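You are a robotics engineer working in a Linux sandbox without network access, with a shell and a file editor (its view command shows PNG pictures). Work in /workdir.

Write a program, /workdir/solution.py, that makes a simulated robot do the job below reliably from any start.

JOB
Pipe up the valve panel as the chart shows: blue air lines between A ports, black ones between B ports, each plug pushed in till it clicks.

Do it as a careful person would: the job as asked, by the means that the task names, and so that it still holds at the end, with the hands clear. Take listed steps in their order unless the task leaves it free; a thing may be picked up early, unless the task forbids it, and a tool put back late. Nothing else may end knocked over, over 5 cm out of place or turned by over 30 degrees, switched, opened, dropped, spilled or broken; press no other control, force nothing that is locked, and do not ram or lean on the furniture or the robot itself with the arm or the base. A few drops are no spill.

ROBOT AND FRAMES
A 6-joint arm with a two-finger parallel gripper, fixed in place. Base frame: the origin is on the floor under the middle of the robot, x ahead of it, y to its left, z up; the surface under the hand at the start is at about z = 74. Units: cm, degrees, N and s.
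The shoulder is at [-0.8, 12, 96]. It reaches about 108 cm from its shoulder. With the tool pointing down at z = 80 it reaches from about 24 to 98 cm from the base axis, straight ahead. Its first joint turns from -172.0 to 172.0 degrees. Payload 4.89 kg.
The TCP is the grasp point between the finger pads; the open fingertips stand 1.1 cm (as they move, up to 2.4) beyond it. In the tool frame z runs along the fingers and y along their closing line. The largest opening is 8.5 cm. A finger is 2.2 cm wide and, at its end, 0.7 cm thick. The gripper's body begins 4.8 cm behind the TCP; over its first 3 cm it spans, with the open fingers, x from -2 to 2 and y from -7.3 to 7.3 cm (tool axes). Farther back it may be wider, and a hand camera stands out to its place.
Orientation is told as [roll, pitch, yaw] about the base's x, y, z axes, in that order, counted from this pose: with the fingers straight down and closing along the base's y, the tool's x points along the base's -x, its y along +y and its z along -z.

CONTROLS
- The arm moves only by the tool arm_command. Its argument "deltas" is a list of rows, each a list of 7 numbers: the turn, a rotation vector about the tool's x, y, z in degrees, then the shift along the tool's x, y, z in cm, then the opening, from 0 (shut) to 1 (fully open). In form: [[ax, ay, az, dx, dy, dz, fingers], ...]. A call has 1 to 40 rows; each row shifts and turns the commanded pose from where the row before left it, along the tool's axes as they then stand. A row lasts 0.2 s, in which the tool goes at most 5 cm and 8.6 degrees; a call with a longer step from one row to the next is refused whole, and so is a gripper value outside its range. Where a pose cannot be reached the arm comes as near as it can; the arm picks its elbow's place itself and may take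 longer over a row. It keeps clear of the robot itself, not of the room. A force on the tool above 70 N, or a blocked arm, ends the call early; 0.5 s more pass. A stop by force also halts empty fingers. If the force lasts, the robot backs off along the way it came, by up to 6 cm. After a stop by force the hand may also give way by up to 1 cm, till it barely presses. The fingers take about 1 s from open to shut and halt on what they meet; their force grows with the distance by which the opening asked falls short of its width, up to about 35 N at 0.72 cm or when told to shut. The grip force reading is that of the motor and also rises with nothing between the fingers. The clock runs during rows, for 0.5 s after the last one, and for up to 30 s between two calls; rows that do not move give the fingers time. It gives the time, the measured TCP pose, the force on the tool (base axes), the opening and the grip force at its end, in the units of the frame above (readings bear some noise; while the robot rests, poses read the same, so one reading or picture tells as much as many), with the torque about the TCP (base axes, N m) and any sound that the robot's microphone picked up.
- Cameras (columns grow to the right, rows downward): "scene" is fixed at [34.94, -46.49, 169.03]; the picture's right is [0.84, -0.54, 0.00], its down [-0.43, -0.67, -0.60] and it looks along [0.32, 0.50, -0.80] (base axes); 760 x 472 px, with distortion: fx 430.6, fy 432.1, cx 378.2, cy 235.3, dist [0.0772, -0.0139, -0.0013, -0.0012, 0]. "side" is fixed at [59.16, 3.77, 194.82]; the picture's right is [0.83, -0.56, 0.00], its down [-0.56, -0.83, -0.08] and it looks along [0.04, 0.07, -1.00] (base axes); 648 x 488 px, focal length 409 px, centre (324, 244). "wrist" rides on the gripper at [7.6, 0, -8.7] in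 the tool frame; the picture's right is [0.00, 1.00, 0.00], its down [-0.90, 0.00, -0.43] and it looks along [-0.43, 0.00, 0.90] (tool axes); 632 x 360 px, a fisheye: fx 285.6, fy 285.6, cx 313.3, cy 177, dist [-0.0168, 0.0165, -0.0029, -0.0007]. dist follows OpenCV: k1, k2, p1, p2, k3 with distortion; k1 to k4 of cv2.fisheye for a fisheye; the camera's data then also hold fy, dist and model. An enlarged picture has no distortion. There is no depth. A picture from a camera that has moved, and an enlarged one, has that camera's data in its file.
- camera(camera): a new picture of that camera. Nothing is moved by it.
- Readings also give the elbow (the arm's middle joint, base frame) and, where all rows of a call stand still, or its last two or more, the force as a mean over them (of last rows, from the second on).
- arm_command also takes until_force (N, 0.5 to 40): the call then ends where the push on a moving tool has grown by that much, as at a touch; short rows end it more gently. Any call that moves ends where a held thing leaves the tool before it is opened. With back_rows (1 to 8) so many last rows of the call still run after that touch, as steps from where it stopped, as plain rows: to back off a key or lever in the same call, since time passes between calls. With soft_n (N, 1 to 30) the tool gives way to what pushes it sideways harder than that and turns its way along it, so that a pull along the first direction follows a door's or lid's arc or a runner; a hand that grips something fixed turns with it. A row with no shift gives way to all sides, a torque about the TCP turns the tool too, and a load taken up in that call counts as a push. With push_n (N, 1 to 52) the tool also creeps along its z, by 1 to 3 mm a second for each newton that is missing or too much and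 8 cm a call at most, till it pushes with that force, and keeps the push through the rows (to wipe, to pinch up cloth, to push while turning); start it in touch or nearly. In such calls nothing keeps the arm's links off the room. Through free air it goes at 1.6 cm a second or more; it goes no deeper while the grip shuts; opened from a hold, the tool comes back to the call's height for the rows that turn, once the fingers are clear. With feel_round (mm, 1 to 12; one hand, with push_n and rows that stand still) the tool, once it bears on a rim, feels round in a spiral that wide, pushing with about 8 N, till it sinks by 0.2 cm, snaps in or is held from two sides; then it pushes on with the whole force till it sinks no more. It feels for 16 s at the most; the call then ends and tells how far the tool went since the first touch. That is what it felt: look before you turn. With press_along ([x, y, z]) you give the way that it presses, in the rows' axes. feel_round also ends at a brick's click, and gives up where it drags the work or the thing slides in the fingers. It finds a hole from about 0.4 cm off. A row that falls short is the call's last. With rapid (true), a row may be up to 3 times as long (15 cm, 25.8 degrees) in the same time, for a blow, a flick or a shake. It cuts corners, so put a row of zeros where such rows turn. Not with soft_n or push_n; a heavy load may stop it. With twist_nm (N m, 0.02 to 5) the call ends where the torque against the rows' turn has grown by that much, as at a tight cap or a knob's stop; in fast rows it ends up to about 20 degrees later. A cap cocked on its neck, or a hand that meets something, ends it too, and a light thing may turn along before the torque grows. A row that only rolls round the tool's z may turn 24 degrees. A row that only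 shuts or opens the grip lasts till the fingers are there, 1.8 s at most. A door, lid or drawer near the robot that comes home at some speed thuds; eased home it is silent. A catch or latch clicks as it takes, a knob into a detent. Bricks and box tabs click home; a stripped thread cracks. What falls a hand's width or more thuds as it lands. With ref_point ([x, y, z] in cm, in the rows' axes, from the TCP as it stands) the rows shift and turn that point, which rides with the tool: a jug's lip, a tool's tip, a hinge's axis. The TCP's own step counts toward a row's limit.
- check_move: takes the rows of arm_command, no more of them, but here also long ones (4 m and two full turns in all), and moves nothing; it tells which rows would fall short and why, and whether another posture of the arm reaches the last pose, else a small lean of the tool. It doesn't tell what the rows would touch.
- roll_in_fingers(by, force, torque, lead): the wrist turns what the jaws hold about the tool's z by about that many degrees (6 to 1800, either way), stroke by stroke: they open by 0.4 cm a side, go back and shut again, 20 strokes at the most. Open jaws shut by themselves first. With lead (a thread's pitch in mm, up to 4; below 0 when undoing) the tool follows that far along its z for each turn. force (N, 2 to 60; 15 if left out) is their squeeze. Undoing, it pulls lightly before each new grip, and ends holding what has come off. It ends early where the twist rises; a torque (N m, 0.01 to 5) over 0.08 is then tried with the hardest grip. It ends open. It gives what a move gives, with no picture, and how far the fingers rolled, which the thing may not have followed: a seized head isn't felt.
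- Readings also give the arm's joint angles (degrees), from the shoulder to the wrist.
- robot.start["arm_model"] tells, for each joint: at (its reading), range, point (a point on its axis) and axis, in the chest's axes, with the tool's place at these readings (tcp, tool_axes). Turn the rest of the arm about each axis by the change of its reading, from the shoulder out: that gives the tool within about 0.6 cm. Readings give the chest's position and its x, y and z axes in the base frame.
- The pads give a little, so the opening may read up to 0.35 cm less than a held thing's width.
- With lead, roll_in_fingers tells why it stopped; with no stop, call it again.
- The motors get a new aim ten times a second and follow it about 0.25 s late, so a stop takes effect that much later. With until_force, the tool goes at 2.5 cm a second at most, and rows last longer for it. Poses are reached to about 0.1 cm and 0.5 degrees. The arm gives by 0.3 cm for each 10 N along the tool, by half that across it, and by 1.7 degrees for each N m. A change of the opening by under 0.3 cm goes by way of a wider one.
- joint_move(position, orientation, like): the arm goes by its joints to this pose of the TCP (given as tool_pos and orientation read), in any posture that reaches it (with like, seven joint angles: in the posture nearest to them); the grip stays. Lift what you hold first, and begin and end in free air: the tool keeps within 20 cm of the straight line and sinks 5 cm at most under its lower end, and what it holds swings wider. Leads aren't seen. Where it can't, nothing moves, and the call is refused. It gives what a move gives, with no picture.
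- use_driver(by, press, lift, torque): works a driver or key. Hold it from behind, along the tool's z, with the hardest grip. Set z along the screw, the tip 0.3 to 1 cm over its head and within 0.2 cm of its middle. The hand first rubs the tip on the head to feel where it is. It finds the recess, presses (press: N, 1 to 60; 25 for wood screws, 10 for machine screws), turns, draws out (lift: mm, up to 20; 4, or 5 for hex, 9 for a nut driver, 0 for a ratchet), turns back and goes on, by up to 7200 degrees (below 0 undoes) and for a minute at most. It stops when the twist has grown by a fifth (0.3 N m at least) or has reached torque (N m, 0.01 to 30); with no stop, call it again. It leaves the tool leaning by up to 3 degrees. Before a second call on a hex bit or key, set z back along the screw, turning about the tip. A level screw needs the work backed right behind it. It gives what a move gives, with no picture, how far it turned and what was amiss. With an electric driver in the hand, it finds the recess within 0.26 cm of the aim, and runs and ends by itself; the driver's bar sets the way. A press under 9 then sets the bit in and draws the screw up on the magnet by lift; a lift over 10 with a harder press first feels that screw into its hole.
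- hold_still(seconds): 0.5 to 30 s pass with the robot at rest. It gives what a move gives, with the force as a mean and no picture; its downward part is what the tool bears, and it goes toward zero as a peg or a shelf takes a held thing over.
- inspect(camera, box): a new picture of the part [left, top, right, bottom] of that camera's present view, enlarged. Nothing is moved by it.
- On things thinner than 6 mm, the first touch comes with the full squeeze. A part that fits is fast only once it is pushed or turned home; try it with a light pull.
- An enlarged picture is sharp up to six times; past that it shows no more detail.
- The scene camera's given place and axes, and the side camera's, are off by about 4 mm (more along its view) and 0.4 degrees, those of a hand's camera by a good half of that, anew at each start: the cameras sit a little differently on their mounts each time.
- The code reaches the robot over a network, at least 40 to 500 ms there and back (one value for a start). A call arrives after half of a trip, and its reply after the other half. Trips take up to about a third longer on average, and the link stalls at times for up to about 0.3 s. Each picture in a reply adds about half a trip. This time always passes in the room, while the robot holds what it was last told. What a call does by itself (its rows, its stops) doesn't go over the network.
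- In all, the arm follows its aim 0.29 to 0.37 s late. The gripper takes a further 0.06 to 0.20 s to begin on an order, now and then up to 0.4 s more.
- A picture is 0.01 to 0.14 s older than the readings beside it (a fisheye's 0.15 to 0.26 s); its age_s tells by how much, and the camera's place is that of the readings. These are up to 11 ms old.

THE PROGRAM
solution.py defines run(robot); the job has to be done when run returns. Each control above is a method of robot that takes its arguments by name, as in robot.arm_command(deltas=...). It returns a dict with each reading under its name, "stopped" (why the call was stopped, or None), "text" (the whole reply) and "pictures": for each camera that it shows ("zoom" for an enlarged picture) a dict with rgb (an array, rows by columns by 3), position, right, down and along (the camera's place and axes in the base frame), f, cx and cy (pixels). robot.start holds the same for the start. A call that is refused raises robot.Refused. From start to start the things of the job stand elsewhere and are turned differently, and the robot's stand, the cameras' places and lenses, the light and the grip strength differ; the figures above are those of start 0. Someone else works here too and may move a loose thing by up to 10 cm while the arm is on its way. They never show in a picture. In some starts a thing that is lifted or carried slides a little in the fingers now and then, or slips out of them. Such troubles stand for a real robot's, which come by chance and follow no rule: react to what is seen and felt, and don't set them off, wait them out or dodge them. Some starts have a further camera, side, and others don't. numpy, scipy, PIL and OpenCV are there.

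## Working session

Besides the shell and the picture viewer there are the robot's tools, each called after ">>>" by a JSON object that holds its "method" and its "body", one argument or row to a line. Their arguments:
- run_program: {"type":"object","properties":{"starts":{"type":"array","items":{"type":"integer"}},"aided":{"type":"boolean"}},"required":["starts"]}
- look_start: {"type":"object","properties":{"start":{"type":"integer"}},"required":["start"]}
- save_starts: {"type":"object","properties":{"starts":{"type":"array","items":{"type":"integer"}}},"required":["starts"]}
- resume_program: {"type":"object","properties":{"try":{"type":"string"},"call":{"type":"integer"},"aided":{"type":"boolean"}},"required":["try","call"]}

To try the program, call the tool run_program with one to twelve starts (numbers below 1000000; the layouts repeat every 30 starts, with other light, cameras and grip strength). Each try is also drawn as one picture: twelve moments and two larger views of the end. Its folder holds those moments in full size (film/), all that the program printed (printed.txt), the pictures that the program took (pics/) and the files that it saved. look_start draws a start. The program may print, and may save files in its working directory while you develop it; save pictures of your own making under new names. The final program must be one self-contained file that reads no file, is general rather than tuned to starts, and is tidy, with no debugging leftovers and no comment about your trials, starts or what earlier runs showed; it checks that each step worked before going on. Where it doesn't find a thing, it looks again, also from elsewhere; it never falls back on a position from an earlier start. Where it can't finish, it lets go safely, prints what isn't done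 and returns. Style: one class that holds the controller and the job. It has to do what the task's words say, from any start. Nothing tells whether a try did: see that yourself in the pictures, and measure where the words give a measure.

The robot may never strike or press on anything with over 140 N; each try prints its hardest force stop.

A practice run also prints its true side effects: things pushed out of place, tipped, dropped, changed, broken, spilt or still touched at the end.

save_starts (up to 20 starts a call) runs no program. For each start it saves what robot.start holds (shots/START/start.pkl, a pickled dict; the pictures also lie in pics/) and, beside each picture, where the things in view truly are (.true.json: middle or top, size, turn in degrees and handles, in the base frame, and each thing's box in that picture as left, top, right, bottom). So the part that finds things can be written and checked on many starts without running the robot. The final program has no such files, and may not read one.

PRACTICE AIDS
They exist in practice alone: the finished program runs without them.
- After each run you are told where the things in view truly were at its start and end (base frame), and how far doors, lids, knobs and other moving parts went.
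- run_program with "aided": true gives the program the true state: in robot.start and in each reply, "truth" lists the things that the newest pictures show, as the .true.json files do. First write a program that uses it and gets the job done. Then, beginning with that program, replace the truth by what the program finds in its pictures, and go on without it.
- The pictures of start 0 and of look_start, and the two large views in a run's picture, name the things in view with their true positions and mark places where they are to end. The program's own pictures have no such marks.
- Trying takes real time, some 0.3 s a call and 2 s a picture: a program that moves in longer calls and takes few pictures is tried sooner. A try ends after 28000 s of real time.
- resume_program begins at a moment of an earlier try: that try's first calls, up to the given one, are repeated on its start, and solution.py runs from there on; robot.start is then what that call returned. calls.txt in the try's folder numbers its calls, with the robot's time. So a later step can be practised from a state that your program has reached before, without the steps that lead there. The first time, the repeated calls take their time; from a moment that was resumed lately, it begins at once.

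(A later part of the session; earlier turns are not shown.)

```bash
cd /workdir; ls; wc -l src/*; cat src/a_head.py
```

```text
__pycache__
ba.py
build.sh
cam.py
lib.py
montage.py
old
pics
pics.py
replay.py
runs
shots
showlog.sh
solution.py
src
start0
t1.py
t10.py
t11.py
t12.py
t13.py
t14.py
t15.py
t2.py
t3.py
t4.py
t5.py
t6.py
t7.py
t8.py
t9.py
tmp
  536 src/a_head.py
   75 src/b_map.py
  117 src/c_find.py
  416 src/d_job.py
   21 src/dev_probe.py
   19 src/dev_rec.py
   23 src/dev_run.py
   21 src/dev_survey.py
 1228 total
"""Pipes up the valve panel: finds it, reads the chart, then plugs in line after line.

All planning is done in the panel's frame: the origin lies on the floor under the middle of the
row of ports, x points into the panel, y to the left and z up. Lengths are in cm, angles in degrees.
A hand pose is (x, y, z, yaw, pitch); at pitch 0 the fingers point down, below 0 they lean ahead.
"""
from types import SimpleNamespace

import cv2
import numpy as np
from scipy import ndimage
from scipy.optimize import least_squares, linear_sum_assignment
from scipy.spatial import cKDTree
from scipy.spatial.transform import Rotation

BENCH = 74.0
FINGERS_DOWN = np.diag([-1.0, 1.0, -1.0])

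# The panel: six blocks, each with an A port and, to its right, a B port.
PORT_Y = np.array([22.9, 19.1, 14.5, 10.7, 5.4, 1.6, -2.3, -6.1, -10.0, -13.8, -19.1, -22.9])
PORT_Z = BENCH + 3.55
LETTER_Z = BENCH + 5.17
PORTS = np.stack([0 * PORT_Y, PORT_Y, 0 * PORT_Y + PORT_Z], 1)

NAME_Z = BENCH + 6.62

# What stands on the bench, as boxes (lowest corner, highest corner).
PANEL = np.array([[(0.0, -26.3, 0.0), (15.2, 26.3, 0.9)], [(0.0, -24.9, 0.0), (12.6, 24.9, 7.8)],
                  [(1.1, -13.8, 0.0), (10.6, 5.5, 10.6)]]) + (0.0, 0.0, BENCH)
CHART = np.array([[(16.3, -21.6, 0.0), (34.0, 21.6, 0.3)], [(16.3, -21.6, 0.0), (20.5, 21.6, 10.0)]]
                 + [[(16.3 + 1.4 * i, -21.6, 6.5 + 3.5 * i), (21.0 + 1.4 * i, 21.6, 10.0 + 3.5 * i)]
                    for i in range(1, 8)]) + (0.0, 0.0, BENCH)
WALL = np.array([[(36.0, -90.0, 0.0), (60.0, 90.0, 200.0)]])
SEATED_PLUG = np.array([(-3.6, -0.7, -0.7), (0.0, 0.7, 0.7)])
CHART_MIDDLE, CHART_DOWN = np.array([23.3, 0.0, BENCH + 20.5]), np.array([-0.371, 0.0, -0.929])
BENCH_CORNERS = np.array([(-33.0, -59.0), (35.0, 59.0)])

# The arm and the hand.
UPPER_ARM, FOREARM, WRIST_SIDE, WRIST_LINK, HAND_LENGTH = 42.5, 39.2, 13.3, 10.0, 24.2
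SHOULDER_LIMIT = (20, 45, 70, 105), (-24, -13.5, -13, -2)    # by the first joint, to miss the stand
WIDE, OPEN, NARROW = 8.5, 2.7, 1.8
SURVEY_BOX, CLOSE_BOX, HOLD_BOX = (180, 0, 450, 260), (200, 0, 430, 200), (250, 150, 380, 290)

# The air lines.
BLUE, BLACK, BRASS, SEEN, GLOW = range(5)    # the two colours, and the other layers of a plan
HOSE_LENGTH, PLUG_HALF, PIN_LENGTH = 39.3, 2.3, 1.2
LINE_LENGTH = HOSE_LENGTH + 2 * PLUG_HALF    # hanging from one plug
PLUG_Z = BENCH + 0.6                         # its axis, when it lies on the bench
GRIP_BEHIND, GRIP_Z = 0.7, BENCH + 2.5       # the TCP behind the plug's middle, and its height
HANGS_BEHIND = 4.3                           # a line held by its plug, behind the TCP
SWING_ROWS = 6                               # one swing of a hanging line

# Places on the bench to look at.
LEFT_SIDE = np.array([(15, 40), (-13, 44), (-16, 17)])
WHOLE_BENCH = [(x, side * y) for side in (1, -1) for x, y in ((22, 32), (8, 50), (-2, 32), (-20, 44), (-18, 12))]


def attitude(yaw, pitch=0.0):
    """The tool's axes (columns) for a hand pose."""
    return Rotation.from_euler("yz", [pitch, yaw], degrees=True).as_matrix() @ FINGERS_DOWN


def heading(angle):
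    return np.array([np.cos(np.radians(angle)), np.sin(np.radians(angle))])


def wrapped(angle):
    return (angle + 180.0) % 360.0 - 180.0


def project(view, points):
    """Pixels of points, in a fisheye or an enlarged (pinhole) picture."""
    q = (np.asarray(points, float) - view.eye) @ view.axes.T
    if view.dist is None:
        return q[..., :2] / np.maximum(q[..., 2:], 1e-6) * view.f + view.centre
    radius = np.linalg.norm(q[..., :2], axis=-1, keepdims=True) + 1e-9
    angle = np.arctan2(radius, q[..., 2:])
    bent = angle * np.polyval([*view.dist[::-1], 1.0], angle ** 2)
    return q[..., :2] * bent / radius * view.f + view.centre


def rays(view, pixels):
    """Unit directions of pixels."""
    flat = (np.asarray(pixels, float) - view.centre) / view.f
    radius = np.linalg.norm(flat, axis=-1, keepdims=True) + 1e-9
    angle = np.arctan(radius) if view.dist is None else radius
    if view.dist is not None:
        for _ in range(6):
            angle = radius / np.polyval([*view.dist[::-1], 1.0], angle ** 2)
    return np.concatenate([flat * np.sin(angle) / radius, np.cos(angle)], -1) @ view.axes


def on_plane(view, pixels, axis, value):
    """Where pixels lie if one coordinate is known."""
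    ray = rays(view, pixels)
    return view.eye + ray * ((value - view.eye[axis]) / ray[..., axis])[..., None]


def sample(view, points):
    """The picture's colours at a grid of points; 0 outside the picture."""
    pixels = project(view, points).astype(np.float32)
    return cv2.remap(view.rgb, pixels[..., 0], pixels[..., 1], cv2.INTER_LINEAR).astype(np.float32)


def grid(centre, across, down, width, height, step):
    """Points of a flat patch, in rows and columns."""
    u = np.linspace(-width / 2, width / 2, int(round(width / step)) + 1)
    v = np.linspace(-height / 2, height / 2, int(round(height / step)) + 1)
    return np.asarray(centre) + u[None, :, None] * np.asarray(across) + v[:, None, None] * np.asarray(down)


def blueness(rgb):
    """Above 0 for blue, below 0 for brass, whatever the brightness."""
    level = np.log(rgb.astype(np.float32) + 10.0)
    return level[..., 2] - (level[..., 0] + level[..., 1]) / 2


def ramp(value, zero, one):
    return np.clip((value - zero) / (one - zero), 0.0, 1.0)


def lifted(pose, height):
    return np.asarray(pose, float) + (0.0, 0.0, height, 0.0, 0.0)


def resampled(points, step):
    """Points along a polyline, step apart."""
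    length = np.r_[0.0, np.cumsum(np.linalg.norm(np.diff(points, axis=0), axis=1))]
    marks = np.linspace(0, length[-1], int(length[-1] / step) + 2)
    return np.stack([np.interp(marks, length, column) for column in np.transpose(points)], 1)


def corners(box):
    return np.array([(x, y, z) for x in box[:, 0] for y in box[:, 1] for z in box[:, 2]])


def box_distance(points, boxes):
    """How far each point is from the nearest box; below 0 inside one."""
    beyond = np.maximum(boxes[:, 0] - points[..., None, :], points[..., None, :] - boxes[:, 1])
    return (np.linalg.norm(np.maximum(beyond, 0), axis=-1) + np.minimum(beyond.max(-1), 0)).min(-1)


class Piper:
    def __init__(self, robot):
        self.robot = robot
        self.reading = robot.start
        self.origin = np.zeros(3)            # the panel's frame in the base frame
        self.turn = 0.0
        self.camera_error = np.zeros(6)      # shift and turn of the hand camera, in its own axes
        self.mount = None                    # the hand camera's given place and axes in the tool frame
        self.opening = 1.0
        self.aim = self.measured()           # the commanded position and axes
        self.yaw = 0.0                       # the commanded yaw, counted on past half turns
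        self.heard = set()                   # sounds not yet acted on
        self.fixtures = np.concatenate([PANEL, CHART * (1, 1.4, 1)])    # wide till the chart is found
        self.pairs = []                      # the ports to be joined
        self.plugged = set()
        self.plan = None                     # the latest plan of the bench
        self.side = 1                        # where the last line came from: 1 left, -1 right
        self.tip = None                      # of the held plug, in the tool frame
        self.tried = []                      # the places of the grasps since the last plug went in
        self.offsets = [np.zeros(3)]         # how far from their expected places the plugs went in
        self.regrips = 0                     # how often the present plug was put down to grip it better

    # ---------------------------------------------------------------- frames and motion

    def frame(self):
        return Rotation.from_euler("z", self.turn, degrees=True).as_matrix()

    def set_frame(self, origin, turn):
        position, axes = self.frame() @ self.aim[0] + self.origin, self.frame() @ self.aim[1]
        self.yaw += wrapped(self.turn - turn)
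        self.origin, self.turn = np.asarray(origin, float), turn
        self.aim = self.frame().T @ (position - self.origin), self.frame().T @ axes

    def measured(self, reading=None):
        reading = reading or self.reading
        axes = Rotation.from_euler("xyz", reading["orientation"], degrees=True).as_matrix() @ FINGERS_DOWN
        return self.frame().T @ (np.array(reading["tool_pos"]) - self.origin), self.frame().T @ axes

    def pose(self):
        """The commanded pose as (x, y, z, yaw, pitch)."""
        position, axes = self.aim
        yaw = np.degrees(np.arctan2(-axes[0, 1], axes[1, 1]))
        pitch = np.degrees(np.arctan2(axes[2, 0], -axes[2, 2]))
        return np.array([*position, self.yaw + wrapped(yaw - self.yaw), pitch])

    def hub(self):
        """The point where the axes of the first two joints meet."""
        start = self.robot.start
        return self.frame().T @ (np.r_[start["arm_model"]["point"][0][:2], 0] + start["chest position"] - self.origin)

    def force(self):
        return self.frame().T @ np.array(self.reading.get("mean force", self.reading["force"]))

    def steps(self, poses, speed):
        """Rows that lead through poses, each with the commanded pose and yaw after it."""
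        position, axes = self.aim
        last, steps = self.pose(), []
        for pose in np.array(poses, float):
            change = pose - last
            count = int(np.ceil(max(np.linalg.norm(change[:3]) / speed, np.linalg.norm(change[3:]) / 7.5, 1)))
            for between in np.linspace(last, pose, count + 1)[1:]:
                new_axes = attitude(*between[3:])
                turn = Rotation.from_matrix(axes.T @ new_axes).as_rotvec(degrees=True)
                row = [*turn, *(axes.T @ (between[:3] - position)), self.opening]
                position, axes = between[:3], new_axes
                steps.append(([float(v) for v in row], (position, axes), between[3]))
            last = pose
        return steps

    def move(self, *poses, speed=4.5, rest=0, **feel):
        """Goes through poses at speed cm a row, then rests some rows.

        A move by feel returns False if it ends early; for any other move that is an error.
        """
        steps = self.steps(poses, speed)
        steps += [([0.0] * 6 + [self.opening], *steps[-1][1:])] * rest
        for first in range(0, len(steps), 40):
            part = steps[first:first + 40]
            self.reading = self.robot.arm_command(deltas=[step[0] for step in part], **feel)
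            self.heard.update(str(self.reading.get("heard")).split(", "))
            position, axes = self.measured()
            off = Rotation.from_matrix(part[-1][1][1].T @ axes).magnitude()
            if self.reading["stopped"] or np.linalg.norm(position - part[-1][1][0]) > 1.5 or off > 0.06:
                nearest = min(part, key=lambda step: np.linalg.norm(step[1][0] - position)
                              + 10 * np.linalg.norm(step[1][1] - axes))
                self.aim, self.yaw = (position, axes), nearest[2]
                if feel:
                    return False
                raise RuntimeError(f"a move ended early ({self.reading['stopped'] or 'out of reach'})")
            self.aim, self.yaw = part[-1][1:]
        return True

    def settle(self, pose, within):
        """Goes to a pose and corrects what the arm falls short by."""
        self.move(pose, speed=2.0, rest=1)
        for _ in range(3):
            error = pose[:3] - self.measured()[0]
            if np.abs(error).max() < within:
                break
            self.move(self.pose() + (*(0.6 * error), 0, 0), rest=1)

    def grip(self, width):
        self.opening = width / WIDE
        self.move(self.pose(), rest=1)

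    def arm_at(self, pose):
        """The arm for a hand pose: its stretch, whether it is cramped, its wrist roll, and balls over its links."""
        hub, axes = self.hub(), attitude(*pose[3:])
        outer = pose[:3] - HAND_LENGTH * axes[:, 2]
        radius = max(np.linalg.norm((outer - hub)[:2]), WRIST_SIDE + 0.1)
        bearing = np.degrees(np.arctan2(*(outer - hub)[1::-1]) - np.arcsin(WRIST_SIDE / radius))
        ahead, left = np.r_[heading(bearing), 0.0], np.r_[heading(bearing + 90), 0.0]
        link = np.cross(axes[:, 2], left)
        inner = outer - WRIST_LINK * link / np.linalg.norm(link)
        out, up = (inner - hub) @ ahead, (inner - hub)[2]
        stretch = np.hypot(out, up)
        spread = np.arccos(np.clip((UPPER_ARM ** 2 + stretch ** 2 - FOREARM ** 2) / (2 * UPPER_ARM * stretch), -1, 1))
        shoulder = np.arctan2(out, up) - spread
        elbow = hub + UPPER_ARM * (np.sin(shoulder) * ahead + (0, 0, np.cos(shoulder)))
        balls = np.concatenate([np.linspace(pose[:3] - 14 * axes[:, 2], outer, 3), np.linspace(outer, inner, 3),
                                np.linspace(inner, inner - 15 * left, 4),
                                np.linspace(inner - WRIST_SIDE * left, elbow, 6)])
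        cramped = (np.degrees(shoulder) < np.interp(bearing + self.turn, *SHOULDER_LIMIT) or stretch < 19
                   or np.linalg.norm((pose[:3] - hub)[:2]) < 27)
        return SimpleNamespace(stretch=stretch, cramped=cramped, roll=bearing - pose[3], balls=balls)

    def clearance(self, pose, width=OPEN):
        """The least gap between the fixtures and the hand or arm; far below 0 if out of reach."""
        pose = np.asarray(pose, float)
        arm = self.arm_at(pose)
        if arm.cramped or arm.stretch > UPPER_ARM + FOREARM - 0.8:
            return -10.0
        half = width / 2
        balls = [(x * depth, side * y, z, radius) for side in (-1, 1) for x in (-1, 1) for depth, y, z, radius in (
            (0.7, half + 0.4, 2.0, 0.45), (0.3, half + 0.8, 0.7, 0.9), (0.3, half + 1.9, -1.7, 1.4),
            (0.6, 3.7 + 0.45 * half, -4.4, 1.4), (0.6, 4.4 + 0.3 * half, -5.7, 1.4),
            (0.6, 5.0 + 0.2 * half, -7.0, 1.4), (0.0, 4.8, -9.0, 1.9), (0.0, 2.0, -5.5, 2.1))]
        balls = np.array(balls + [(0, 0, -10.5, 4.2), (8.0, 0, -9.5, 2.6), (-4.2, 0, -9.0, 2.6), (-4.2, 0, -13.0, 2.6)])
        boxes = np.array([*self.fixtures, *WALL] + [PORTS[port] + SEATED_PLUG for port in self.plugged])
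        return min((box_distance(pose[:3] + balls[:, :3] @ attitude(*pose[3:]).T, boxes) - balls[:, 3]).min(),
                   box_distance(arm.balls, boxes).min() - 5.5)

    def eased(self, pose):
        """The pose, leant back or pushed out as far as it takes to keep the arm off its own stand."""
        pose = np.array(pose, float)
        outward = (pose[:3] - self.hub())[:2] / np.linalg.norm((pose[:3] - self.hub())[:2])
        for _ in range(40):
            if not self.arm_at(pose).cramped:
                break
            may_lean = pose[2] > BENCH + 12 and pose[4] < 24 and heading(pose[3]) @ outward > 0.6
            pose += (0, 0, 0, 0, 3) if may_lean else (*outward, 0, 0, 0)
        return pose

    def route(self, poses):
        """Poses with others between them that lead over the panel, round the chart and round the stand."""
        path, last = [], self.pose()
        for pose in np.array(poses, float):
            count = int(max(np.linalg.norm(pose[:3] - last[:3]) / 6, abs(pose[3] - last[3]) / 45)) + 1
            for between in np.linspace(last, pose, count + 1)[1:-1]:
                between = self.eased(between)
                for _ in range(20):
                    if self.arm_at(between).cramped or self.clearance(between, WIDE * self.opening) > 1.0:
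                        break
                    between += (-1.5, 0, 1.0 * (between[2] < BENCH + 18), 0, 0)
                path.append(self.eased(between))
            path.append(pose)
            last = pose
        return path

    def travel(self, *poses, speed=4.5):
        """A move through free air, to rest; there any drift of the commanded pose is worked off."""
        self.move(*self.route(poses), speed=speed, rest=2)
        position, axes = self.measured()
        askew = np.linalg.norm(axes - self.aim[1]) > 0.025
        self.aim = 0.75 * self.aim[0] + 0.25 * position, axes if askew else self.aim[1]

    def glide(self, *poses, speed):
        """A move that leaves a hanging line at rest, since its speed is smoothed over one swing."""
        scale = np.array([1, 1, 1, 0.4, 0.4])
        path = np.array([self.pose(), *self.route(poses)]) * scale
        length = np.linalg.norm(np.diff(path, axis=0), axis=1).sum()
        rows = resampled(path, max(speed, length / (38 - SWING_ROWS))) / scale
        rows = np.pad(rows, ((SWING_ROWS - 2, SWING_ROWS - 1), (0, 0)), mode="edge")
        self.move(*np.lib.stride_tricks.sliding_window_view(rows, SWING_ROWS, axis=0).mean(-1))

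    # ---------------------------------------------------------------- the hand camera

    def view_of(self, picture, error=None):
        """A picture with its camera in the panel's frame, corrected for the error of its mount."""
        error = self.camera_error if error is None else error
        u, _, v = np.linalg.svd(np.array([picture["right"], picture["down"], picture["along"]], float))
        axes = u @ v @ self.frame()
        eye = self.frame().T @ (np.asarray(picture["position"]) - self.origin) + error[:3] @ axes
        return SimpleNamespace(
            rgb=np.ascontiguousarray(picture["rgb"]), picture=picture, eye=eye,
            axes=Rotation.from_rotvec(error[3:], degrees=True).as_matrix() @ axes,
            f=np.array([picture["f"], picture.get("fy", picture["f"])]),
            centre=np.array([picture["cx"], picture["cy"]]),
            dist=np.array(picture["dist"]) if picture.get("model") == "fisheye" else None,
            reading=self.reading)

    def mount_of(self, view):
        """The camera's corrected place and axes in the tool frame."""
        position, axes = self.measured(view.reading)
        view = self.view_of(view.picture)
        return axes.T @ (view.eye - position), view.axes @ axes

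    def look(self, box=None):
        if box is None:
            return self.view_of(self.robot.camera(camera="wrist")["pictures"]["wrist"])
        return self.view_of(self.robot.inspect(camera="wrist", box=list(box))["pictures"]["zoom"])

    def viewpoint(self, target, heights):
        """A pose in reach from which the survey box shows target, from as nearly above as may be."""
        options = []
        for height in heights:
            for back in np.arange(-12, 31, 3.0):
                for inward in (0, 5, 10):
                    eye = np.array([target[0] - back, target[1] - np.sign(target[1]) * inward, BENCH + height])
                    pitch = 16.0 - np.degrees(np.arctan2(back, height))
                    pose = np.r_[eye - attitude(0, pitch) @ self.mount[0], 0, pitch]
                    options.append((abs(back - 6) + 3 * inward + 2 * (heights[0] - height), pose))
        options.sort(key=lambda option: option[0])
        return next((pose for _, pose in options if self.clearance(pose, WIDE) > 3), None)

    # ---------------------------------------------------------------- finding the panel

    @staticmethod
    def match_panel(view):
        """The panel's place and turn from its row of blue A labels and brass ports, with a score up to 12."""
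        tint = blueness(cv2.GaussianBlur(view.rgb, (0, 0), 0.7))
        tint -= ndimage.median_filter(tint[::3, ::3], 9).repeat(3, 0).repeat(3, 1)[:tint.shape[0], :tint.shape[1]]
        _, _, stats, centres = cv2.connectedComponentsWithStats(
            cv2.dilate((tint > 0.25).astype(np.uint8), np.ones((3, 3), np.uint8)))
        spots = on_plane(view, centres[1:][stats[1:, 4] < 500], 2, LETTER_Z)[:, :2]
        spots = spots[np.linalg.norm(spots - view.eye[:2], axis=1) < 90]
        labels, best = PORT_Y[::2], (0.0, None)
        for left in spots:
            for right in spots:
                span = np.linalg.norm(left - right)
                along = (left - right) / max(span, 1e-6)
                inward = np.array([along[1], -along[0]])
                if inward @ (left - view.eye[:2]) < 5:
                    continue
                for i, j in zip(*np.nonzero(np.abs(labels[:, None] - labels - span) < 0.08 * span)):
                    scale = span / (labels[i] - labels[j])
                    middle = left - along * labels[i] * scale
                    ports = middle + PORT_Y[:, None] * along * scale
                    gaps = np.linalg.norm(ports[::2, None] - spots, axis=2).min(1)
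                    if np.sum(gaps < 1.0) < 4:
                        continue
                    pixels = project(view, np.c_[ports, PORTS[:, 2]])
                    brass = ndimage.map_coordinates(ndimage.minimum_filter(tint, 5), pixels.T[::-1], order=1)
                    score = ramp(gaps, 1.5, 0.5).sum() + ramp(brass, -0.05, -0.15).sum() / 2
                    if score > best[0]:
                        best = score, (middle, np.degrees(np.arctan2(inward[1], inward[0])))
        return best

    def find_panel(self):
        """Looks round the bench until the panel shows, and takes its frame."""
        self.set_frame(np.zeros(3), 0.0)
        self.move([*self.aim[0][:2], max(self.aim[0][2], BENCH + 30), *self.pose()[3:]])
        for pitch in (-15, -30):
            for bearing in (0, 35, -35, 65, -65):
                bearings = np.linspace(np.degrees(np.arctan2(*(self.aim[0] - self.hub())[1::-1])), bearing, 4)[1:]
                self.move(*(self.eased([*(self.hub()[:2] + 40 * heading(angle)), BENCH + 26, angle, pitch])
                            for angle in bearings), rest=2)
                score, found = self.match_panel(self.look())
                log('match', bearing, pitch, score, found)
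                if score > 9.5:
                    self.set_frame([*found[0], 0.0], found[1])
                    return
        raise RuntimeError("the valve panel was not found")

    @staticmethod
    def find_port(view, index, reach):
        """The pixel of an empty port's middle, sought within reach of where it should be, or None."""
        step = 0.04
        offsets = grid((0, 0), (1, 0), (0, 1), 1.76, 1.76, step)
        hexagon = np.max([np.abs(offsets @ heading(a)) for a in (0, 60, 120)], 0)
        radius = np.linalg.norm(offsets, axis=-1)
        ring = (ramp(hexagon, 0.70, 0.66) * ramp(hexagon, 0.43, 0.47)).astype(np.float32)
        hole = ramp(radius, 0.37, 0.33).astype(np.float32)
        points = grid(PORTS[index], (0, -1, 0), (0, 0, -1), 1.76 + 2 * reach, 1.76 + 2 * reach, step)
        patch = sample(view, points)
        light = np.log(patch.mean(-1) + 10)
        fit = np.minimum(cv2.matchTemplate(-blueness(patch), ring, cv2.TM_CCOEFF_NORMED),
                         cv2.matchTemplate(-light, hole, cv2.TM_CCOEFF_NORMED))
        row, column = np.unravel_index(np.argmax(fit), fit.shape)
        if fit[row, column] < 0.7:
            return None
        window = np.s_[row:row + len(hole), column:column + len(hole)]
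        light, points = light[window], points[window]
        dark, pale = np.median(light[radius < 0.2]), np.median(light[(radius > 0.42) & (radius < 0.6)])
        weight = ramp(light, 0.3 * dark + 0.7 * pale, 0.7 * dark + 0.3 * pale) * (radius < 0.5)
        return project(view, np.tensordot(weight, points, 2) / weight.sum())

    def adjust(self, views, reach):
        """Fits the panel's frame and the camera's mount to the ports seen in views."""
        sights = []
        for view in views:
            view = self.view_of(view.picture)
            pixels = [self.find_port(view, index, reach) for index in range(len(PORTS))]
            seen = [index for index, pixel in enumerate(pixels) if pixel is not None]
            if seen:
                sights.append((view.picture, PORTS[seen], np.array([pixels[index] for index in seen])))
        if not sights:
            return 0, np.inf

        def misfit(values):
            turn = Rotation.from_euler("z", values[3], degrees=True).as_matrix()
            parts = []
            for picture, ports, pixels in sights:
                view, ports = self.view_of(picture, values[4:]), ports @ turn.T + values[:3]
                distance = np.linalg.norm(ports - view.eye, axis=1, keepdims=True)
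                parts.append(((project(view, ports) - pixels) / view.f * distance / 0.03).ravel())
            return np.concatenate(parts + [values[:3] / 3, values[4:7] / 0.25, values[7:] / 0.3])

        fit = least_squares(misfit, np.r_[np.zeros(4), self.camera_error], loss="soft_l1")
        self.camera_error = fit.x[4:]
        self.set_frame(self.origin + self.frame() @ fit.x[:3], self.turn + fit.x[3])
        return sum(len(sight[1]) for sight in sights), 0.03 * np.median(np.abs(fit.fun[:-9]))

    def calibrate(self):
        """Fixes the panel and the camera's mount exactly, from several sides; gives the six blocks' names."""
        views = []
        for y in (11, -12):
            self.move(self.eased([-12, y, BENCH + 16, 0, -28]), rest=2)
            views.append(self.look((190, 10, 440, 230)))
        if self.adjust(views, 1.6)[0] < 8:
            raise RuntimeError("the ports were not seen")
        for pose in ([-9, -10, BENCH + 10, 35, -25], [-6, 0, BENCH + 9, 0, -45], [-9, 10, BENCH + 10, -35, -25],
                     [-6, 3.5, BENCH + 7, 0, 0]):
            self.move(self.eased(pose), rest=2)
            views.append(self.look((200, 70, 430, 300)))
        count, misfit = self.adjust(views, 0.6)
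        mounts = [self.mount_of(view) for view in views]
        u, _, v = np.linalg.svd(np.mean([mount[1] for mount in mounts], 0))
        self.mount = np.mean([mount[0] for mount in mounts], 0), u @ v
        log('calib', count, misfit, self.origin, self.turn, self.camera_error)
        if count < 18 or misfit > 0.04:
            raise RuntimeError("the ports could not be measured")
        return [self.word(self.view_of(views[block // 3].picture),
                          grid((0, y, NAME_Z), (0, -1, 0), (0, 0, -1), 5.6, 1.36, 0.02))
                for block, y in enumerate(PORT_Y.reshape(6, 2).mean(1))]

    # ---------------------------------------------------------------- reading the chart

    @staticmethod
    def word(view, points):
        """The shape of the word printed on a patch, at a fixed size, fit for comparing by a dot product."""
        light = sample(view, points).mean(-1)
        ink = ramp(light, *np.percentile(light, (70, 4)))
        marks, _ = ndimage.label(ink > 0.5)
        letters = (marks > 0) & ~np.isin(marks, np.r_[marks[0], marks[-1], marks[:, 0], marks[:, -1]])
        left, top, width, height = cv2.boundingRect(ndimage.binary_opening(letters, iterations=2).astype(np.uint8))
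        if width == 0:
            return np.zeros(160 * 32)
        shape = cv2.resize(ink[top:top + height, left:left + width], (160, 32), interpolation=cv2.INTER_AREA)
        shape = cv2.GaussianBlur(shape, (0, 0), 1.5).ravel()
        return (shape - shape.mean()) / np.linalg.norm(shape - shape.mean())

    def chart_rows(self, view, names):
        """Where the chart's middle is and which two blocks each of its rows names, or None."""
        sheet = grid(CHART_MIDDLE, (0, -1, 0), CHART_DOWN, 50, 28, 0.1)
        marks, count = ndimage.label(blueness(cv2.GaussianBlur(sample(view, sheet), (0, 0), 1)) > 0.45)
        bars = [sheet[marks == mark] for mark in range(1, count + 1)]
        bars = [bar for bar in bars if 8.5 < np.ptp(bar[:, 1]) < 11 and np.ptp(bar[:, 2]) < 2]
        if len(bars) != 3:
            return None
        words = []
        for bar in bars:
            across = np.linalg.svd(bar - bar.mean(0), full_matrices=False)[2][0]
            across *= -np.sign(across[1])
            words += [self.word(view, grid(bar.mean(0) + side * 13.5 * across + 1.3 * CHART_DOWN,
                                           across, CHART_DOWN, 11.6, 4.6, 0.04)) for side in (-1, 1)]
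        likeness = np.array(words) @ np.array(names).T
        _, blocks = linear_sum_assignment(likeness, maximize=True)
        log('chart', blocks, likeness[range(6), blocks], np.sort(likeness, 1)[:, -2], np.concatenate(bars)[:, 1].mean())
        if likeness[range(6), blocks].min() < 0.7:
            return None
        return np.concatenate(bars)[:, 1].mean(), blocks.reshape(3, 2)

    def read_chart(self, names):
        """Takes from the chart which ports are to be joined, and notes where it stands."""
        for y in (3, 9, -4):
            self.travel(self.eased([1.5, y, BENCH + 38.5, 0, -52]))
            found = self.chart_rows(self.look((133, 0, 493, 240)), names)
            if found is not None:
                self.fixtures = np.concatenate([PANEL, CHART + (0, found[0], 0)])
                self.pairs = [tuple(sorted(int(2 * block + colour) for block in row))
                              for row in found[1] for colour in (BLUE, BLACK)]
                return
        raise RuntimeError("the chart could not be read")
```

```bash
cd /workdir; cat src/d_job.py
```

```text
    # ---------------------------------------------------------------- taking hold

    def grasp_pose(self, at, yaw):
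        """The hand down on the bench at a place, with its yaw counted so that the wrist can roll to it."""
        pose = np.array([*at, GRIP_Z, yaw, 0.0])
        roll = self.arm_at(pose).roll
        pose[3] += roll - np.clip(wrapped(roll), -170, 170)
        return pose

    def plug_grasp(self, plug):
        return self.grasp_pose(plug.at - GRIP_BEHIND * heading(plug.heading), plug.heading)

    def clutter(self, plan, grasp, plug):
        """How much of the fingers' way to a plug is taken by hoses, and by other plugs, 0 to 1 each."""
        ahead, left = heading(grasp[3]), heading(grasp[3] + 90)
        points = np.concatenate([grid(grasp[:2] + side * 1.6 * left, ahead, left, 2.4, 1.2, 0.1)
                                 for side in (-1, 1)]).reshape(-1, 2)
        taken = np.zeros(len(points), bool)
        for other in plan.plugs:
            if other is not plug:
                offsets = points - other.at
                taken |= ((np.abs(offsets @ heading(other.heading)) < PLUG_HALF + 0.2)
                          & (np.abs(offsets @ heading(other.heading + 90)) < 0.9))
        hoses = np.maximum(*(self.read(plan, plan.layers[..., colour], points) for colour in (BLUE, BLACK)))
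        return hoses.mean(), taken.mean()

    def awkwardness(self, grasp):
        """What speaks against the hand going to a grasp; endless where it doesn't fit or reach."""
        gap = min(self.clearance(grasp), self.clearance(lifted(grasp, 10)))
        if gap < 0.3 or np.any((grasp[:2] < BENCH_CORNERS[0] + 1.5) | (grasp[:2] > BENCH_CORNERS[1] - 1.5)):
            return np.inf
        failed = sum(np.linalg.norm(grasp[:2] - place) < 1.5 for place in self.tried)
        return 2 * ramp(gap, 2, 0) + 20 * ramp(self.plan.fittings.query(grasp[:2])[0], 9, 6) + 7 * failed

    def plug_cost(self, plug):
        grasp = self.plug_grasp(plug)
        hoses, plugs = self.clutter(self.plan, grasp, plug)
        return self.awkwardness(grasp) + 20 * hoses + 100 * plugs + 5 * (1 - plug.fit) + 20 * ramp(plug.fit, 0.7, 0.5)

    def hose_grasp(self, line, drawback):
        """The best grasp on a line's hose alone, as (cost, pose, length along it); drawback weighs that length."""
        best = np.inf, None, None
        for index in range(6, min(len(line.way) - 2, int(2 * HOSE_LENGTH) - 6), 2):
            yaw = np.degrees(np.arctan2(*(line.way[index + 2] - line.way[index - 2])[::-1]))
            points = grid(line.way[index], heading(yaw), heading(yaw + 90), 2.8, 3.4, 0.1)
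            own, other, brass = (self.read(self.plan, self.plan.layers[..., layer], points)
                                 for layer in (line.colour, 1 - line.colour, BRASS))
            width = 0.1 * own.sum(0).mean()
            cost = (drawback(index / 2) + 200 * (other + brass).mean()
                    + 60 * max(width - 0.52, 0) + 60 * max(0.3 - width, 0))
            for grasp in (self.grasp_pose(line.way[index], yaw + turn) for turn in (0, 180) if cost < best[0]):
                total = cost + self.awkwardness(grasp) + abs(grasp[3]) / 100
                if total < best[0]:
                    best = total, grasp, index / 2
        return best

    def close_look(self, plug):
        """A plug as it lies now, seen from close above, and the plan of that view."""
        grasp = self.plug_grasp(plug)
        poses = [grasp + (*(ahead * heading(plug.heading)), rise, 0, 0)
                 for rise, ahead in ((12, 6), (12, 3), (12, 0), (16, 0), (16, -4))]
        pose = next((pose for pose in poses if min(self.clearance(pose), self.clearance(lifted(pose, 5))) > 1.5),
                    lifted(grasp, 10))
        self.opening = OPEN / WIDE
        self.travel(lifted(pose, 5), pose)
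        plan = self.mosaic([self.look(CLOSE_BOX)], plug.at - 12, plug.at + 12, 0.04)
        dump('close', plan)
        for other in plan.plugs:
            if (other.colour == plug.colour and np.linalg.norm(other.at - plug.at) < 1.5
                    and abs(wrapped(other.heading - plug.heading)) < 25):
                return other, plan
        raise RuntimeError("a plug no longer lies where it was seen")

    def pick(self, plug):
        """Grips a plug where it lies."""
        self.tried.append(self.plug_grasp(plug)[:2])
        plug, plan = self.close_look(plug)
        grasp = self.plug_grasp(plug)
        if self.clearance(grasp) < 0.1:
            raise RuntimeError("the hand has no room at a plug")
        grasp = lifted(grasp, 0.25 * (self.clutter(plan, grasp, plug)[0] > 0.02))
        log('pick', plug, self.clutter(plan, grasp, plug), grasp)
        self.move(lifted(grasp, 8), lifted(grasp, 1.8), speed=3.0, rest=1)
        if self.move(grasp, speed=0.4, until_force=5):
            self.settle(grasp, 0.1)
        self.grip(0)
        position, axes = self.measured()
        log('  shut', self.reading['gripper_width'], position, self.force())
        if not 1.0 < self.reading["gripper_width"] < 1.55:
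            self.let_go()
            raise RuntimeError("a plug was not caught cleanly")
        self.tip = axes.T @ (np.r_[plug.at + PLUG_HALF * heading(plug.heading), PLUG_Z] - position) * (1, 0, 1)

    def pinch(self, grasp):
        """Grips a hose where it lies, with the fingertips just off the bench."""
        self.tried.append(grasp[:2])
        self.opening = NARROW / WIDE
        self.travel(lifted(grasp, 16), lifted(grasp, 10))
        self.settle(lifted(grasp, 1.5), 0.15)
        self.move(lifted(self.pose(), -2.0), speed=0.2, until_force=3)
        self.move([*self.pose()[:2], self.measured()[0][2] + 0.12, *grasp[3:]], rest=1)
        self.grip(0)
        log('pinch', grasp, self.measured()[0], self.reading['gripper_width'], self.force(), self.reading['grasp_force'])

    def let_go(self):
        self.grip(OPEN)
        self.tip = None
        self.move(lifted(self.pose(), 10), speed=3.0)

    def holds_plug(self):
        return self.tip is not None and self.reading["gripper_width"] > 0.8

    def holds_true(self):
        """Whether the held plug is level and sits where it was gripped, judged by how its pin shows."""
        view = self.look(HOLD_BOX)
        position, axes = self.measured()
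        strip = grid(self.tip + (0.3, 0, 0), (0, 1, 0), (-1, 0, 0), 0.3, 4.0, 0.02)
        slope = ndimage.gaussian_filter1d(blueness(sample(view, position + strip @ axes.T)).mean(1), 2.5, order=1)
        along = np.linspace(0, 4, len(slope))
        root = along[np.argmin(np.where(np.abs(along - 1.75) < 1.05, slope, np.inf))]
        tip = along[np.argmax(np.where(np.abs(along - root - 1.1) < 0.6, slope, -np.inf))]
        log('  hold', root, tip, tip - root)
        return abs(tip - root - 0.84) < 0.15 and abs(tip - 2.42) < 0.36

    # ---------------------------------------------------------------- carrying lines

    def landing(self, line, side, port=None):
        """The clearest place on one side for a line's free end, within its reach of port, with a cost."""
        middle = side * 10.0 if port is None else PORT_Y[port]
        spots = np.array([(x, middle + side * out) for x in range(-24, -11, 2) for out in range(20, 31, 2)
                          if np.hypot(x + 3.5, out) < 33])
        room = np.minimum(self.room(spots, line), self.room(spots + (0, 3 * side), line))
        tight = [self.clearance(self.grasp_pose(spot - (2.5, 0), 90 * side)) < 1 for spot in spots]
        costs = (np.abs(spots[:, 0] + 17) / 5 + np.abs(np.abs(spots[:, 1] - middle) - 27) / 8
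                 - np.minimum(room, 7) + 5 * np.array(tight))
        return costs.min(), spots[np.argmin(costs)]

    def hoist(self, spot, length):
        """Draws a held line slowly up, till other lines have slid off its end; near spot if the reach is short."""
        start = self.pose()
        tops = [np.array([*(start[:2] + share * (spot - start[:2])), BENCH + length + 20, 0, pitch])
                for share in np.linspace(0, 1, 11) for pitch in (0, -20, -40, -60)]
        top = next((top for top in tops if min(self.clearance(top), self.clearance(lifted(top, -6))) > 4), tops[-2])
        log('  top', top)
        self.move(lifted(start, 4), speed=1.5)
        if not self.move(*self.route([lifted(start, 10), top]), speed=3.0, until_force=8):
            log('  snag', self.reading['stopped'], self.measured()[0], self.force())
            if self.reading["gripper_width"] > 0.1:
                self.travel(lifted(start, 10), lifted(start, 2), speed=2.0)
            self.let_go()
            raise RuntimeError("a line was caught, or slipped, as it was lifted")

    def lay_out(self, spot, side, length, part):
        """Lifts a held line till its length hangs free, and lays part of that down from spot toward the middle."""
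        x, y, touch = spot[0] + HANGS_BEHIND, spot[1], BENCH + length - 2
        self.hoist((x, y), length)
        dev_scene(self)
        top = self.pose()
        self.glide(self.eased([min(top[0], -4), top[1], top[2] - 5, *top[3:]]), self.eased([x, y, touch + 7, 0, 0]),
                   speed=1.5)
        dev_scene(self)
        self.glide(self.eased([x, y, touch, 0, 0]), self.eased([x, y - side * part * length, touch - part * length, 0, 0]),
                   speed=1.5)
        log('  laid', spot, self.eased([x, y, touch, 0, 0]), self.reading['gripper_width'])

    def put_down(self):
        """Lays the held plug on a clear place, within the hose's reach if its other end is plugged in."""
        here, fitted = self.pose(), self.half_fitted()
        spots = np.array([(x, y) for x in range(-24, -7, 2) for y in range(-48, 49, 2)], float)
        room = np.minimum(self.room(spots + (2, 0)), self.room(spots - (1, 0)))
        costs = np.linalg.norm(spots - here[:2], axis=1) / 20 - spots[:, 0] / 8 - np.minimum(room, 4.5)
        if fitted:
            costs += np.maximum(np.linalg.norm(spots - (-3.5, PORT_Y[fitted[0]]), axis=1) - 30, 0)
        pose = next(pose for pose in (self.grasp_pose(spot, 0) for spot in spots[np.argsort(costs)])
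                    if min(self.clearance(pose), self.clearance(lifted(pose, 10))) > 2)
        log('put down', pose)
        self.travel([*here[:2], max(here[2], BENCH + 11), *here[3:]], lifted(pose, 8), lifted(pose, 2), speed=2.5)
        self.move(lifted(pose, 0.2), speed=0.4, until_force=4)
        self.let_go()

    def fetch(self, line, grasp, along):
        """Brings a loose line whose plugs can't be gripped to the open bench, by its hose."""
        side = np.sign(grasp[1])
        self.pinch(grasp)
        self.lay_out(self.landing(line, side)[1], side, max(along, HOSE_LENGTH - along) + 2 * PLUG_HALF + 2, 0.72)
        self.move([*self.pose()[:2], BENCH + 6, 0, 0], speed=1.5)
        self.let_go()

    def draw_in(self, line, port, side, grasp, along):
        """Brings the free end of a half-fitted line to the open bench, by its hose."""
        anchor = np.array([-3.5, PORT_Y[port]])
        way = self.landing(line, side, port)[1] - anchor
        reach = min(np.linalg.norm(way), 0.85 * along)
        spot = anchor + way / np.linalg.norm(way) * reach
        height = min(LINE_LENGTH - along + 3, 3 + np.sqrt((0.93 * along) ** 2 - reach ** 2))
        log('draw in', grasp, along, spot, height)
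        self.pinch(grasp)
        inward = 0.8 * grasp[:2] + 0.2 * anchor
        self.move(*self.route([self.eased([*inward, BENCH + height, grasp[3], 0]),
                               self.eased([*spot, BENCH + height, grasp[3], 0]),
                               self.eased([spot[0], spot[1] - side * 0.7 * (height - 5), BENCH + 5, grasp[3], 0])]),
                  speed=1.5, until_force=6)
        self.let_go()

    # ---------------------------------------------------------------- plugging in

    def resists_pull(self):
        """Whether the held plug stays in its port under a light pull."""
        depth = self.measured()[0][0]
        for back in (0.3, 0.5, 0.7):
            self.move([depth - back, *self.pose()[1:]], rest=3)
            log('  pull', self.measured()[0], self.force())
            if self.force()[0] > 3:
                self.move(self.pose() + (0.2, 0, 0, 0, 0))
                return True
        return False

    def seat(self, port):
        """The hand's pose with the held plug home in a port."""
        offset = np.median(self.offsets[1:] or self.offsets, 0) * (0, 1, 0.5)
        return np.r_[PORTS[port] + (PIN_LENGTH, 0, 0) - FINGERS_DOWN @ self.tip + offset, 0, 0]

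    def push(self, port):
        """Pushes the held plug on till it clicks, tries it and lets go. If it won't go in, draws it back."""
        self.heard.discard("snap")
        self.move([self.seat(port)[0] + 1.0, *self.pose()[1:]], speed=0.15, until_force=18)
        log('  push', self.heard, self.measured()[0], self.force(), self.reading['stopped'] is not None)
        if "snap" not in self.heard and self.holds_plug():
            self.move(self.pose(), rest=3, push_n=22, press_along=[-1, 0, 0], feel_round=4)
            log('  feel', self.heard, self.measured()[0], self.force())
        if "snap" in self.heard:
            self.plugged.add(port)
            self.offsets.append(self.measured()[0] + FINGERS_DOWN @ self.tip - PORTS[port])
        fast = "snap" in self.heard and self.resists_pull()
        if not fast and self.move(self.pose() - (5, 0, 0, 0, 0), speed=0.3, until_force=12):
            self.plugged.discard(port)
            return False
        self.plugged.add(port)
        self.tried, self.regrips = [], 0
        if not fast:
            self.heard.add("pop")
        self.let_go()
        return True

    def insert(self, port):
        """Brings the held plug to a port and pushes it in; lays it down if it sits badly in the hand."""
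        seat = self.seat(port)
        self.travel(seat + (-7, 0, 7, 0, 0), seat + (-7, 0, 1, 0, 0), speed=2.5)
        if self.holds_true() or self.regrips % 3 == 2:
            self.settle(seat - (PIN_LENGTH + 0.5, 0, 0, 0, 0), 0.06)
            log('  pre', port, seat, self.measured()[0], self.reading['gripper_width'])
            if self.push(port):
                return
        self.regrips += 1
        self.put_down()

    def reseat(self, port, gap):
        """Grips a plug that stands out of its port by gap, and pushes it home."""
        self.opening = OPEN / WIDE
        self.tip = np.array([-PLUG_HALF - GRIP_BEHIND, 0, GRIP_Z - PLUG_Z])
        grasp = self.seat(port) - (gap, 0, 0, 0, 0)
        self.travel(lifted(grasp, 14), lifted(grasp, 6))
        self.settle(grasp, 0.06)
        self.grip(0)
        if not self.push(port):
            self.put_down()

    def port_gap(self, view, port):
        """How far the plug in a port stands out, by the brass that shows; None if it holds no such plug."""
        patch = grid(PORTS[port] - (4.2, 0, 0), (0, 1, 0), (-1, 0, 0), 3.2, 5.0, 0.05)
        body = self.colours(view, patch, 0.05)[2:18, 24:41, port % 2].mean()
        pin = grid(PORTS[port] - (0.75, 0, 0), (0, 1, 0), (-1, 0, 0), 0.3, 1.4, 0.02)
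        gap = 0.02 * np.sum(blueness(sample(view, pin)).mean(1) < -0.35)
        log('  port', port, body, gap)
        return gap if body > 0.7 else None

    def check_ports(self):
        """Looks at all ports from above; pushes home what stands out. True if all that were in are home."""
        self.opening = 1.0
        gaps = {}
        for side, ports in ((1, range(6)), (-1, range(6, 12))):
            self.travel(self.viewpoint((-3, side * 12), (32, 28, 24, 36)))
            view = self.look(SURVEY_BOX)
            gaps.update({port: self.port_gap(view, port) for port in ports})
        self.heard.discard("pop")
        self.plugged = {port for port, gap in gaps.items() if gap is not None}
        for port in sorted(self.plugged):
            if gaps[port] > 0.2:
                self.heard.add("pop")
                self.reseat(port, gaps[port])
        return "pop" not in self.heard

    # ---------------------------------------------------------------- the job

    def choose_line(self):
        """The easiest loose line to take next, with a plug to grip or else a grasp on its hose."""
        wanted = {pair[0] % 2 for pair in self.pairs if self.plugged.isdisjoint(pair)}
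        for spots in (LEFT_SIDE * (1, self.side), LEFT_SIDE * (1, -self.side), WHOLE_BENCH):
            self.survey(spots)
            lines, options = self.loose_lines(), []
            for line in (line for line in lines if line.colour in wanted):
                cost = 2 * self.times_covered(line, lines) + 2 * (len(line.plugs) < 2)
                options += [(cost + self.plug_cost(plug) + plug.at[0] / 20, line, plug, None) for plug in line.plugs]
                hold = self.hose_grasp(line, lambda along: min(along, HOSE_LENGTH - along) / 5)
                options.append((cost + hold[0] + 7, line, None, hold[1:]))
            options = [option for option in options if np.isfinite(option[0])]
            log('options', [(round(float(o[0]), 1), o[1].colour, o[2].at if o[2] else 'hose') for o in options])
            if options:
                return lines, *min(options, key=lambda option: option[0])[1:]
        raise RuntimeError("no loose line was found")

    def start_line(self):
        """Takes a loose line and plugs one of its ends in."""
        lines, line, plug, hold = self.choose_line()
        self.side = 1 if line.plugs[0].at[1] > 0 else -1
        if plug is None:
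            self.fetch(line, *hold)
            return
        pairs = sorted((pair for pair in self.pairs if pair[0] % 2 == line.colour and self.plugged.isdisjoint(pair)),
                       key=lambda pair: -self.side * PORT_Y[list(pair)].mean())
        alike = sum(other.colour == line.colour and len(other.plugs) == 2 for other in lines)
        pair = pairs[np.clip(alike, 1, min(len(pairs), 2)) - 1]
        options = []
        for side, port in ((1, pair[1]), (-1, pair[0])):
            cost, spot = self.landing(line, side, port)
            options.append((cost + 4 * (side != self.side), side, port, spot))
        _, side, port, spot = min(options, key=lambda option: option[0])
        log('line', pair, port, options)
        self.pick(plug)
        self.lay_out(spot, side, LINE_LENGTH, 0.5)
        self.insert(port)

    def free_end(self, port, side):
        """The line that sits in a port, with its loose plug if that can be found."""
        near = [(-15, PORT_Y[port] + side * out) for out in (6, 34)]
        rear = PORTS[port] - (3.5, 0, 0)
        for spots in (near, near[:1] + [spot for spot in WHOLE_BENCH if np.linalg.norm(np.subtract(spot, near[0])) > 20]):
            self.survey(spots)
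            view = min(self.plan.views, key=lambda view: np.linalg.norm(view.eye[:2] - rear[:2]))
            start = np.r_[on_plane(view, project(view, rear), 2, BENCH + 0.5)[:2], 180.0]
            plugs = [plug for plug in self.plan.plugs
                     if plug.colour == port % 2 and np.linalg.norm(plug.at - rear[:2]) < LINE_LENGTH]
            way, plug = self.trace(port % 2, start, plugs)
            if plug is not None:
                return SimpleNamespace(colour=port % 2, way=way, plugs=[plug])
        single = [line.plugs[0] for line in self.loose_lines()
                  if len(line.plugs) == 1 and any(line.plugs[0] is plug for plug in plugs)]
        return SimpleNamespace(colour=port % 2, way=way, plugs=single if len(single) == 1 else [])

    def finish_line(self, first, second):
        """Plugs the free end of the line that sits in first into second."""
        side = np.sign(PORT_Y[second] - PORT_Y[first])
        line = self.free_end(first, side)
        log('mate', first, line.plugs)
        by_plug = self.plug_cost(line.plugs[0]) if line.plugs else np.inf
        by_hose, *hold = self.hose_grasp(line, lambda along: max(32 - along, 0) / 2 + 20 * (along < 12))
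        log('  costs', by_plug, by_hose)
        if by_hose + 12 < by_plug:
            self.draw_in(line, first, side, *hold)
            return
        if np.isinf(by_plug):
            raise RuntimeError("the free end of a line can't be reached")
        self.pick(line.plugs[0])
        here = self.pose()
        inward = 0.9 * here[:2] + 0.1 * PORTS[first, :2]
        self.move(lifted(here, 3), self.eased([*inward, BENCH + 12, *here[3:]]), speed=2.5)
        self.insert(second)

    def half_fitted(self):
        """The ports of the line that has one end in, the fitted one first; or None."""
        return next((sorted(pair, key=lambda port: port not in self.plugged) for pair in self.pairs
                     if len(self.plugged.intersection(pair)) == 1), None)

    def undone(self):
        return [pair for pair in self.pairs if not self.plugged.issuperset(pair)]

    def recover(self):
        """After a setback: brings the hand into free air and lays down what it holds."""
        here = self.pose()
        outward = (here[:3] - self.hub())[:2] / np.linalg.norm((here[:3] - self.hub())[:2])
        rise = np.clip(BENCH + 14 - here[2], 0, 10)
        ways = [here + (*(out * outward), rise, 0, 0) for out in (0, 6, -6, 12)]
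        self.move(max(ways, key=lambda pose: min(self.clearance(pose), 3)), speed=2.0, until_force=20)
        if self.holds_plug():
            self.put_down()
        elif self.opening == 0:
            self.let_go()

    def step(self):
        """Does the next part of the job. True once all is seen to be done."""
        if not self.pairs:
            self.find_panel()
            self.read_chart(self.calibrate())
        elif "pop" in self.heard or not self.undone():
            return self.check_ports() and not self.undone()
        elif self.half_fitted():
            self.finish_line(*self.half_fitted())
        else:
            self.start_line()
        return False

    def work(self):
        troubled = False
        for _ in range(40):
            try:
                if troubled:
                    troubled = False
                    self.recover()
                if self.step():
                    print("All six air lines are plugged in as the chart shows.")
                    return
            except (RuntimeError, self.robot.Refused) as trouble:
                log('TROUBLE', trouble)
                troubled = True
        print("Not done:", self.undone())
```

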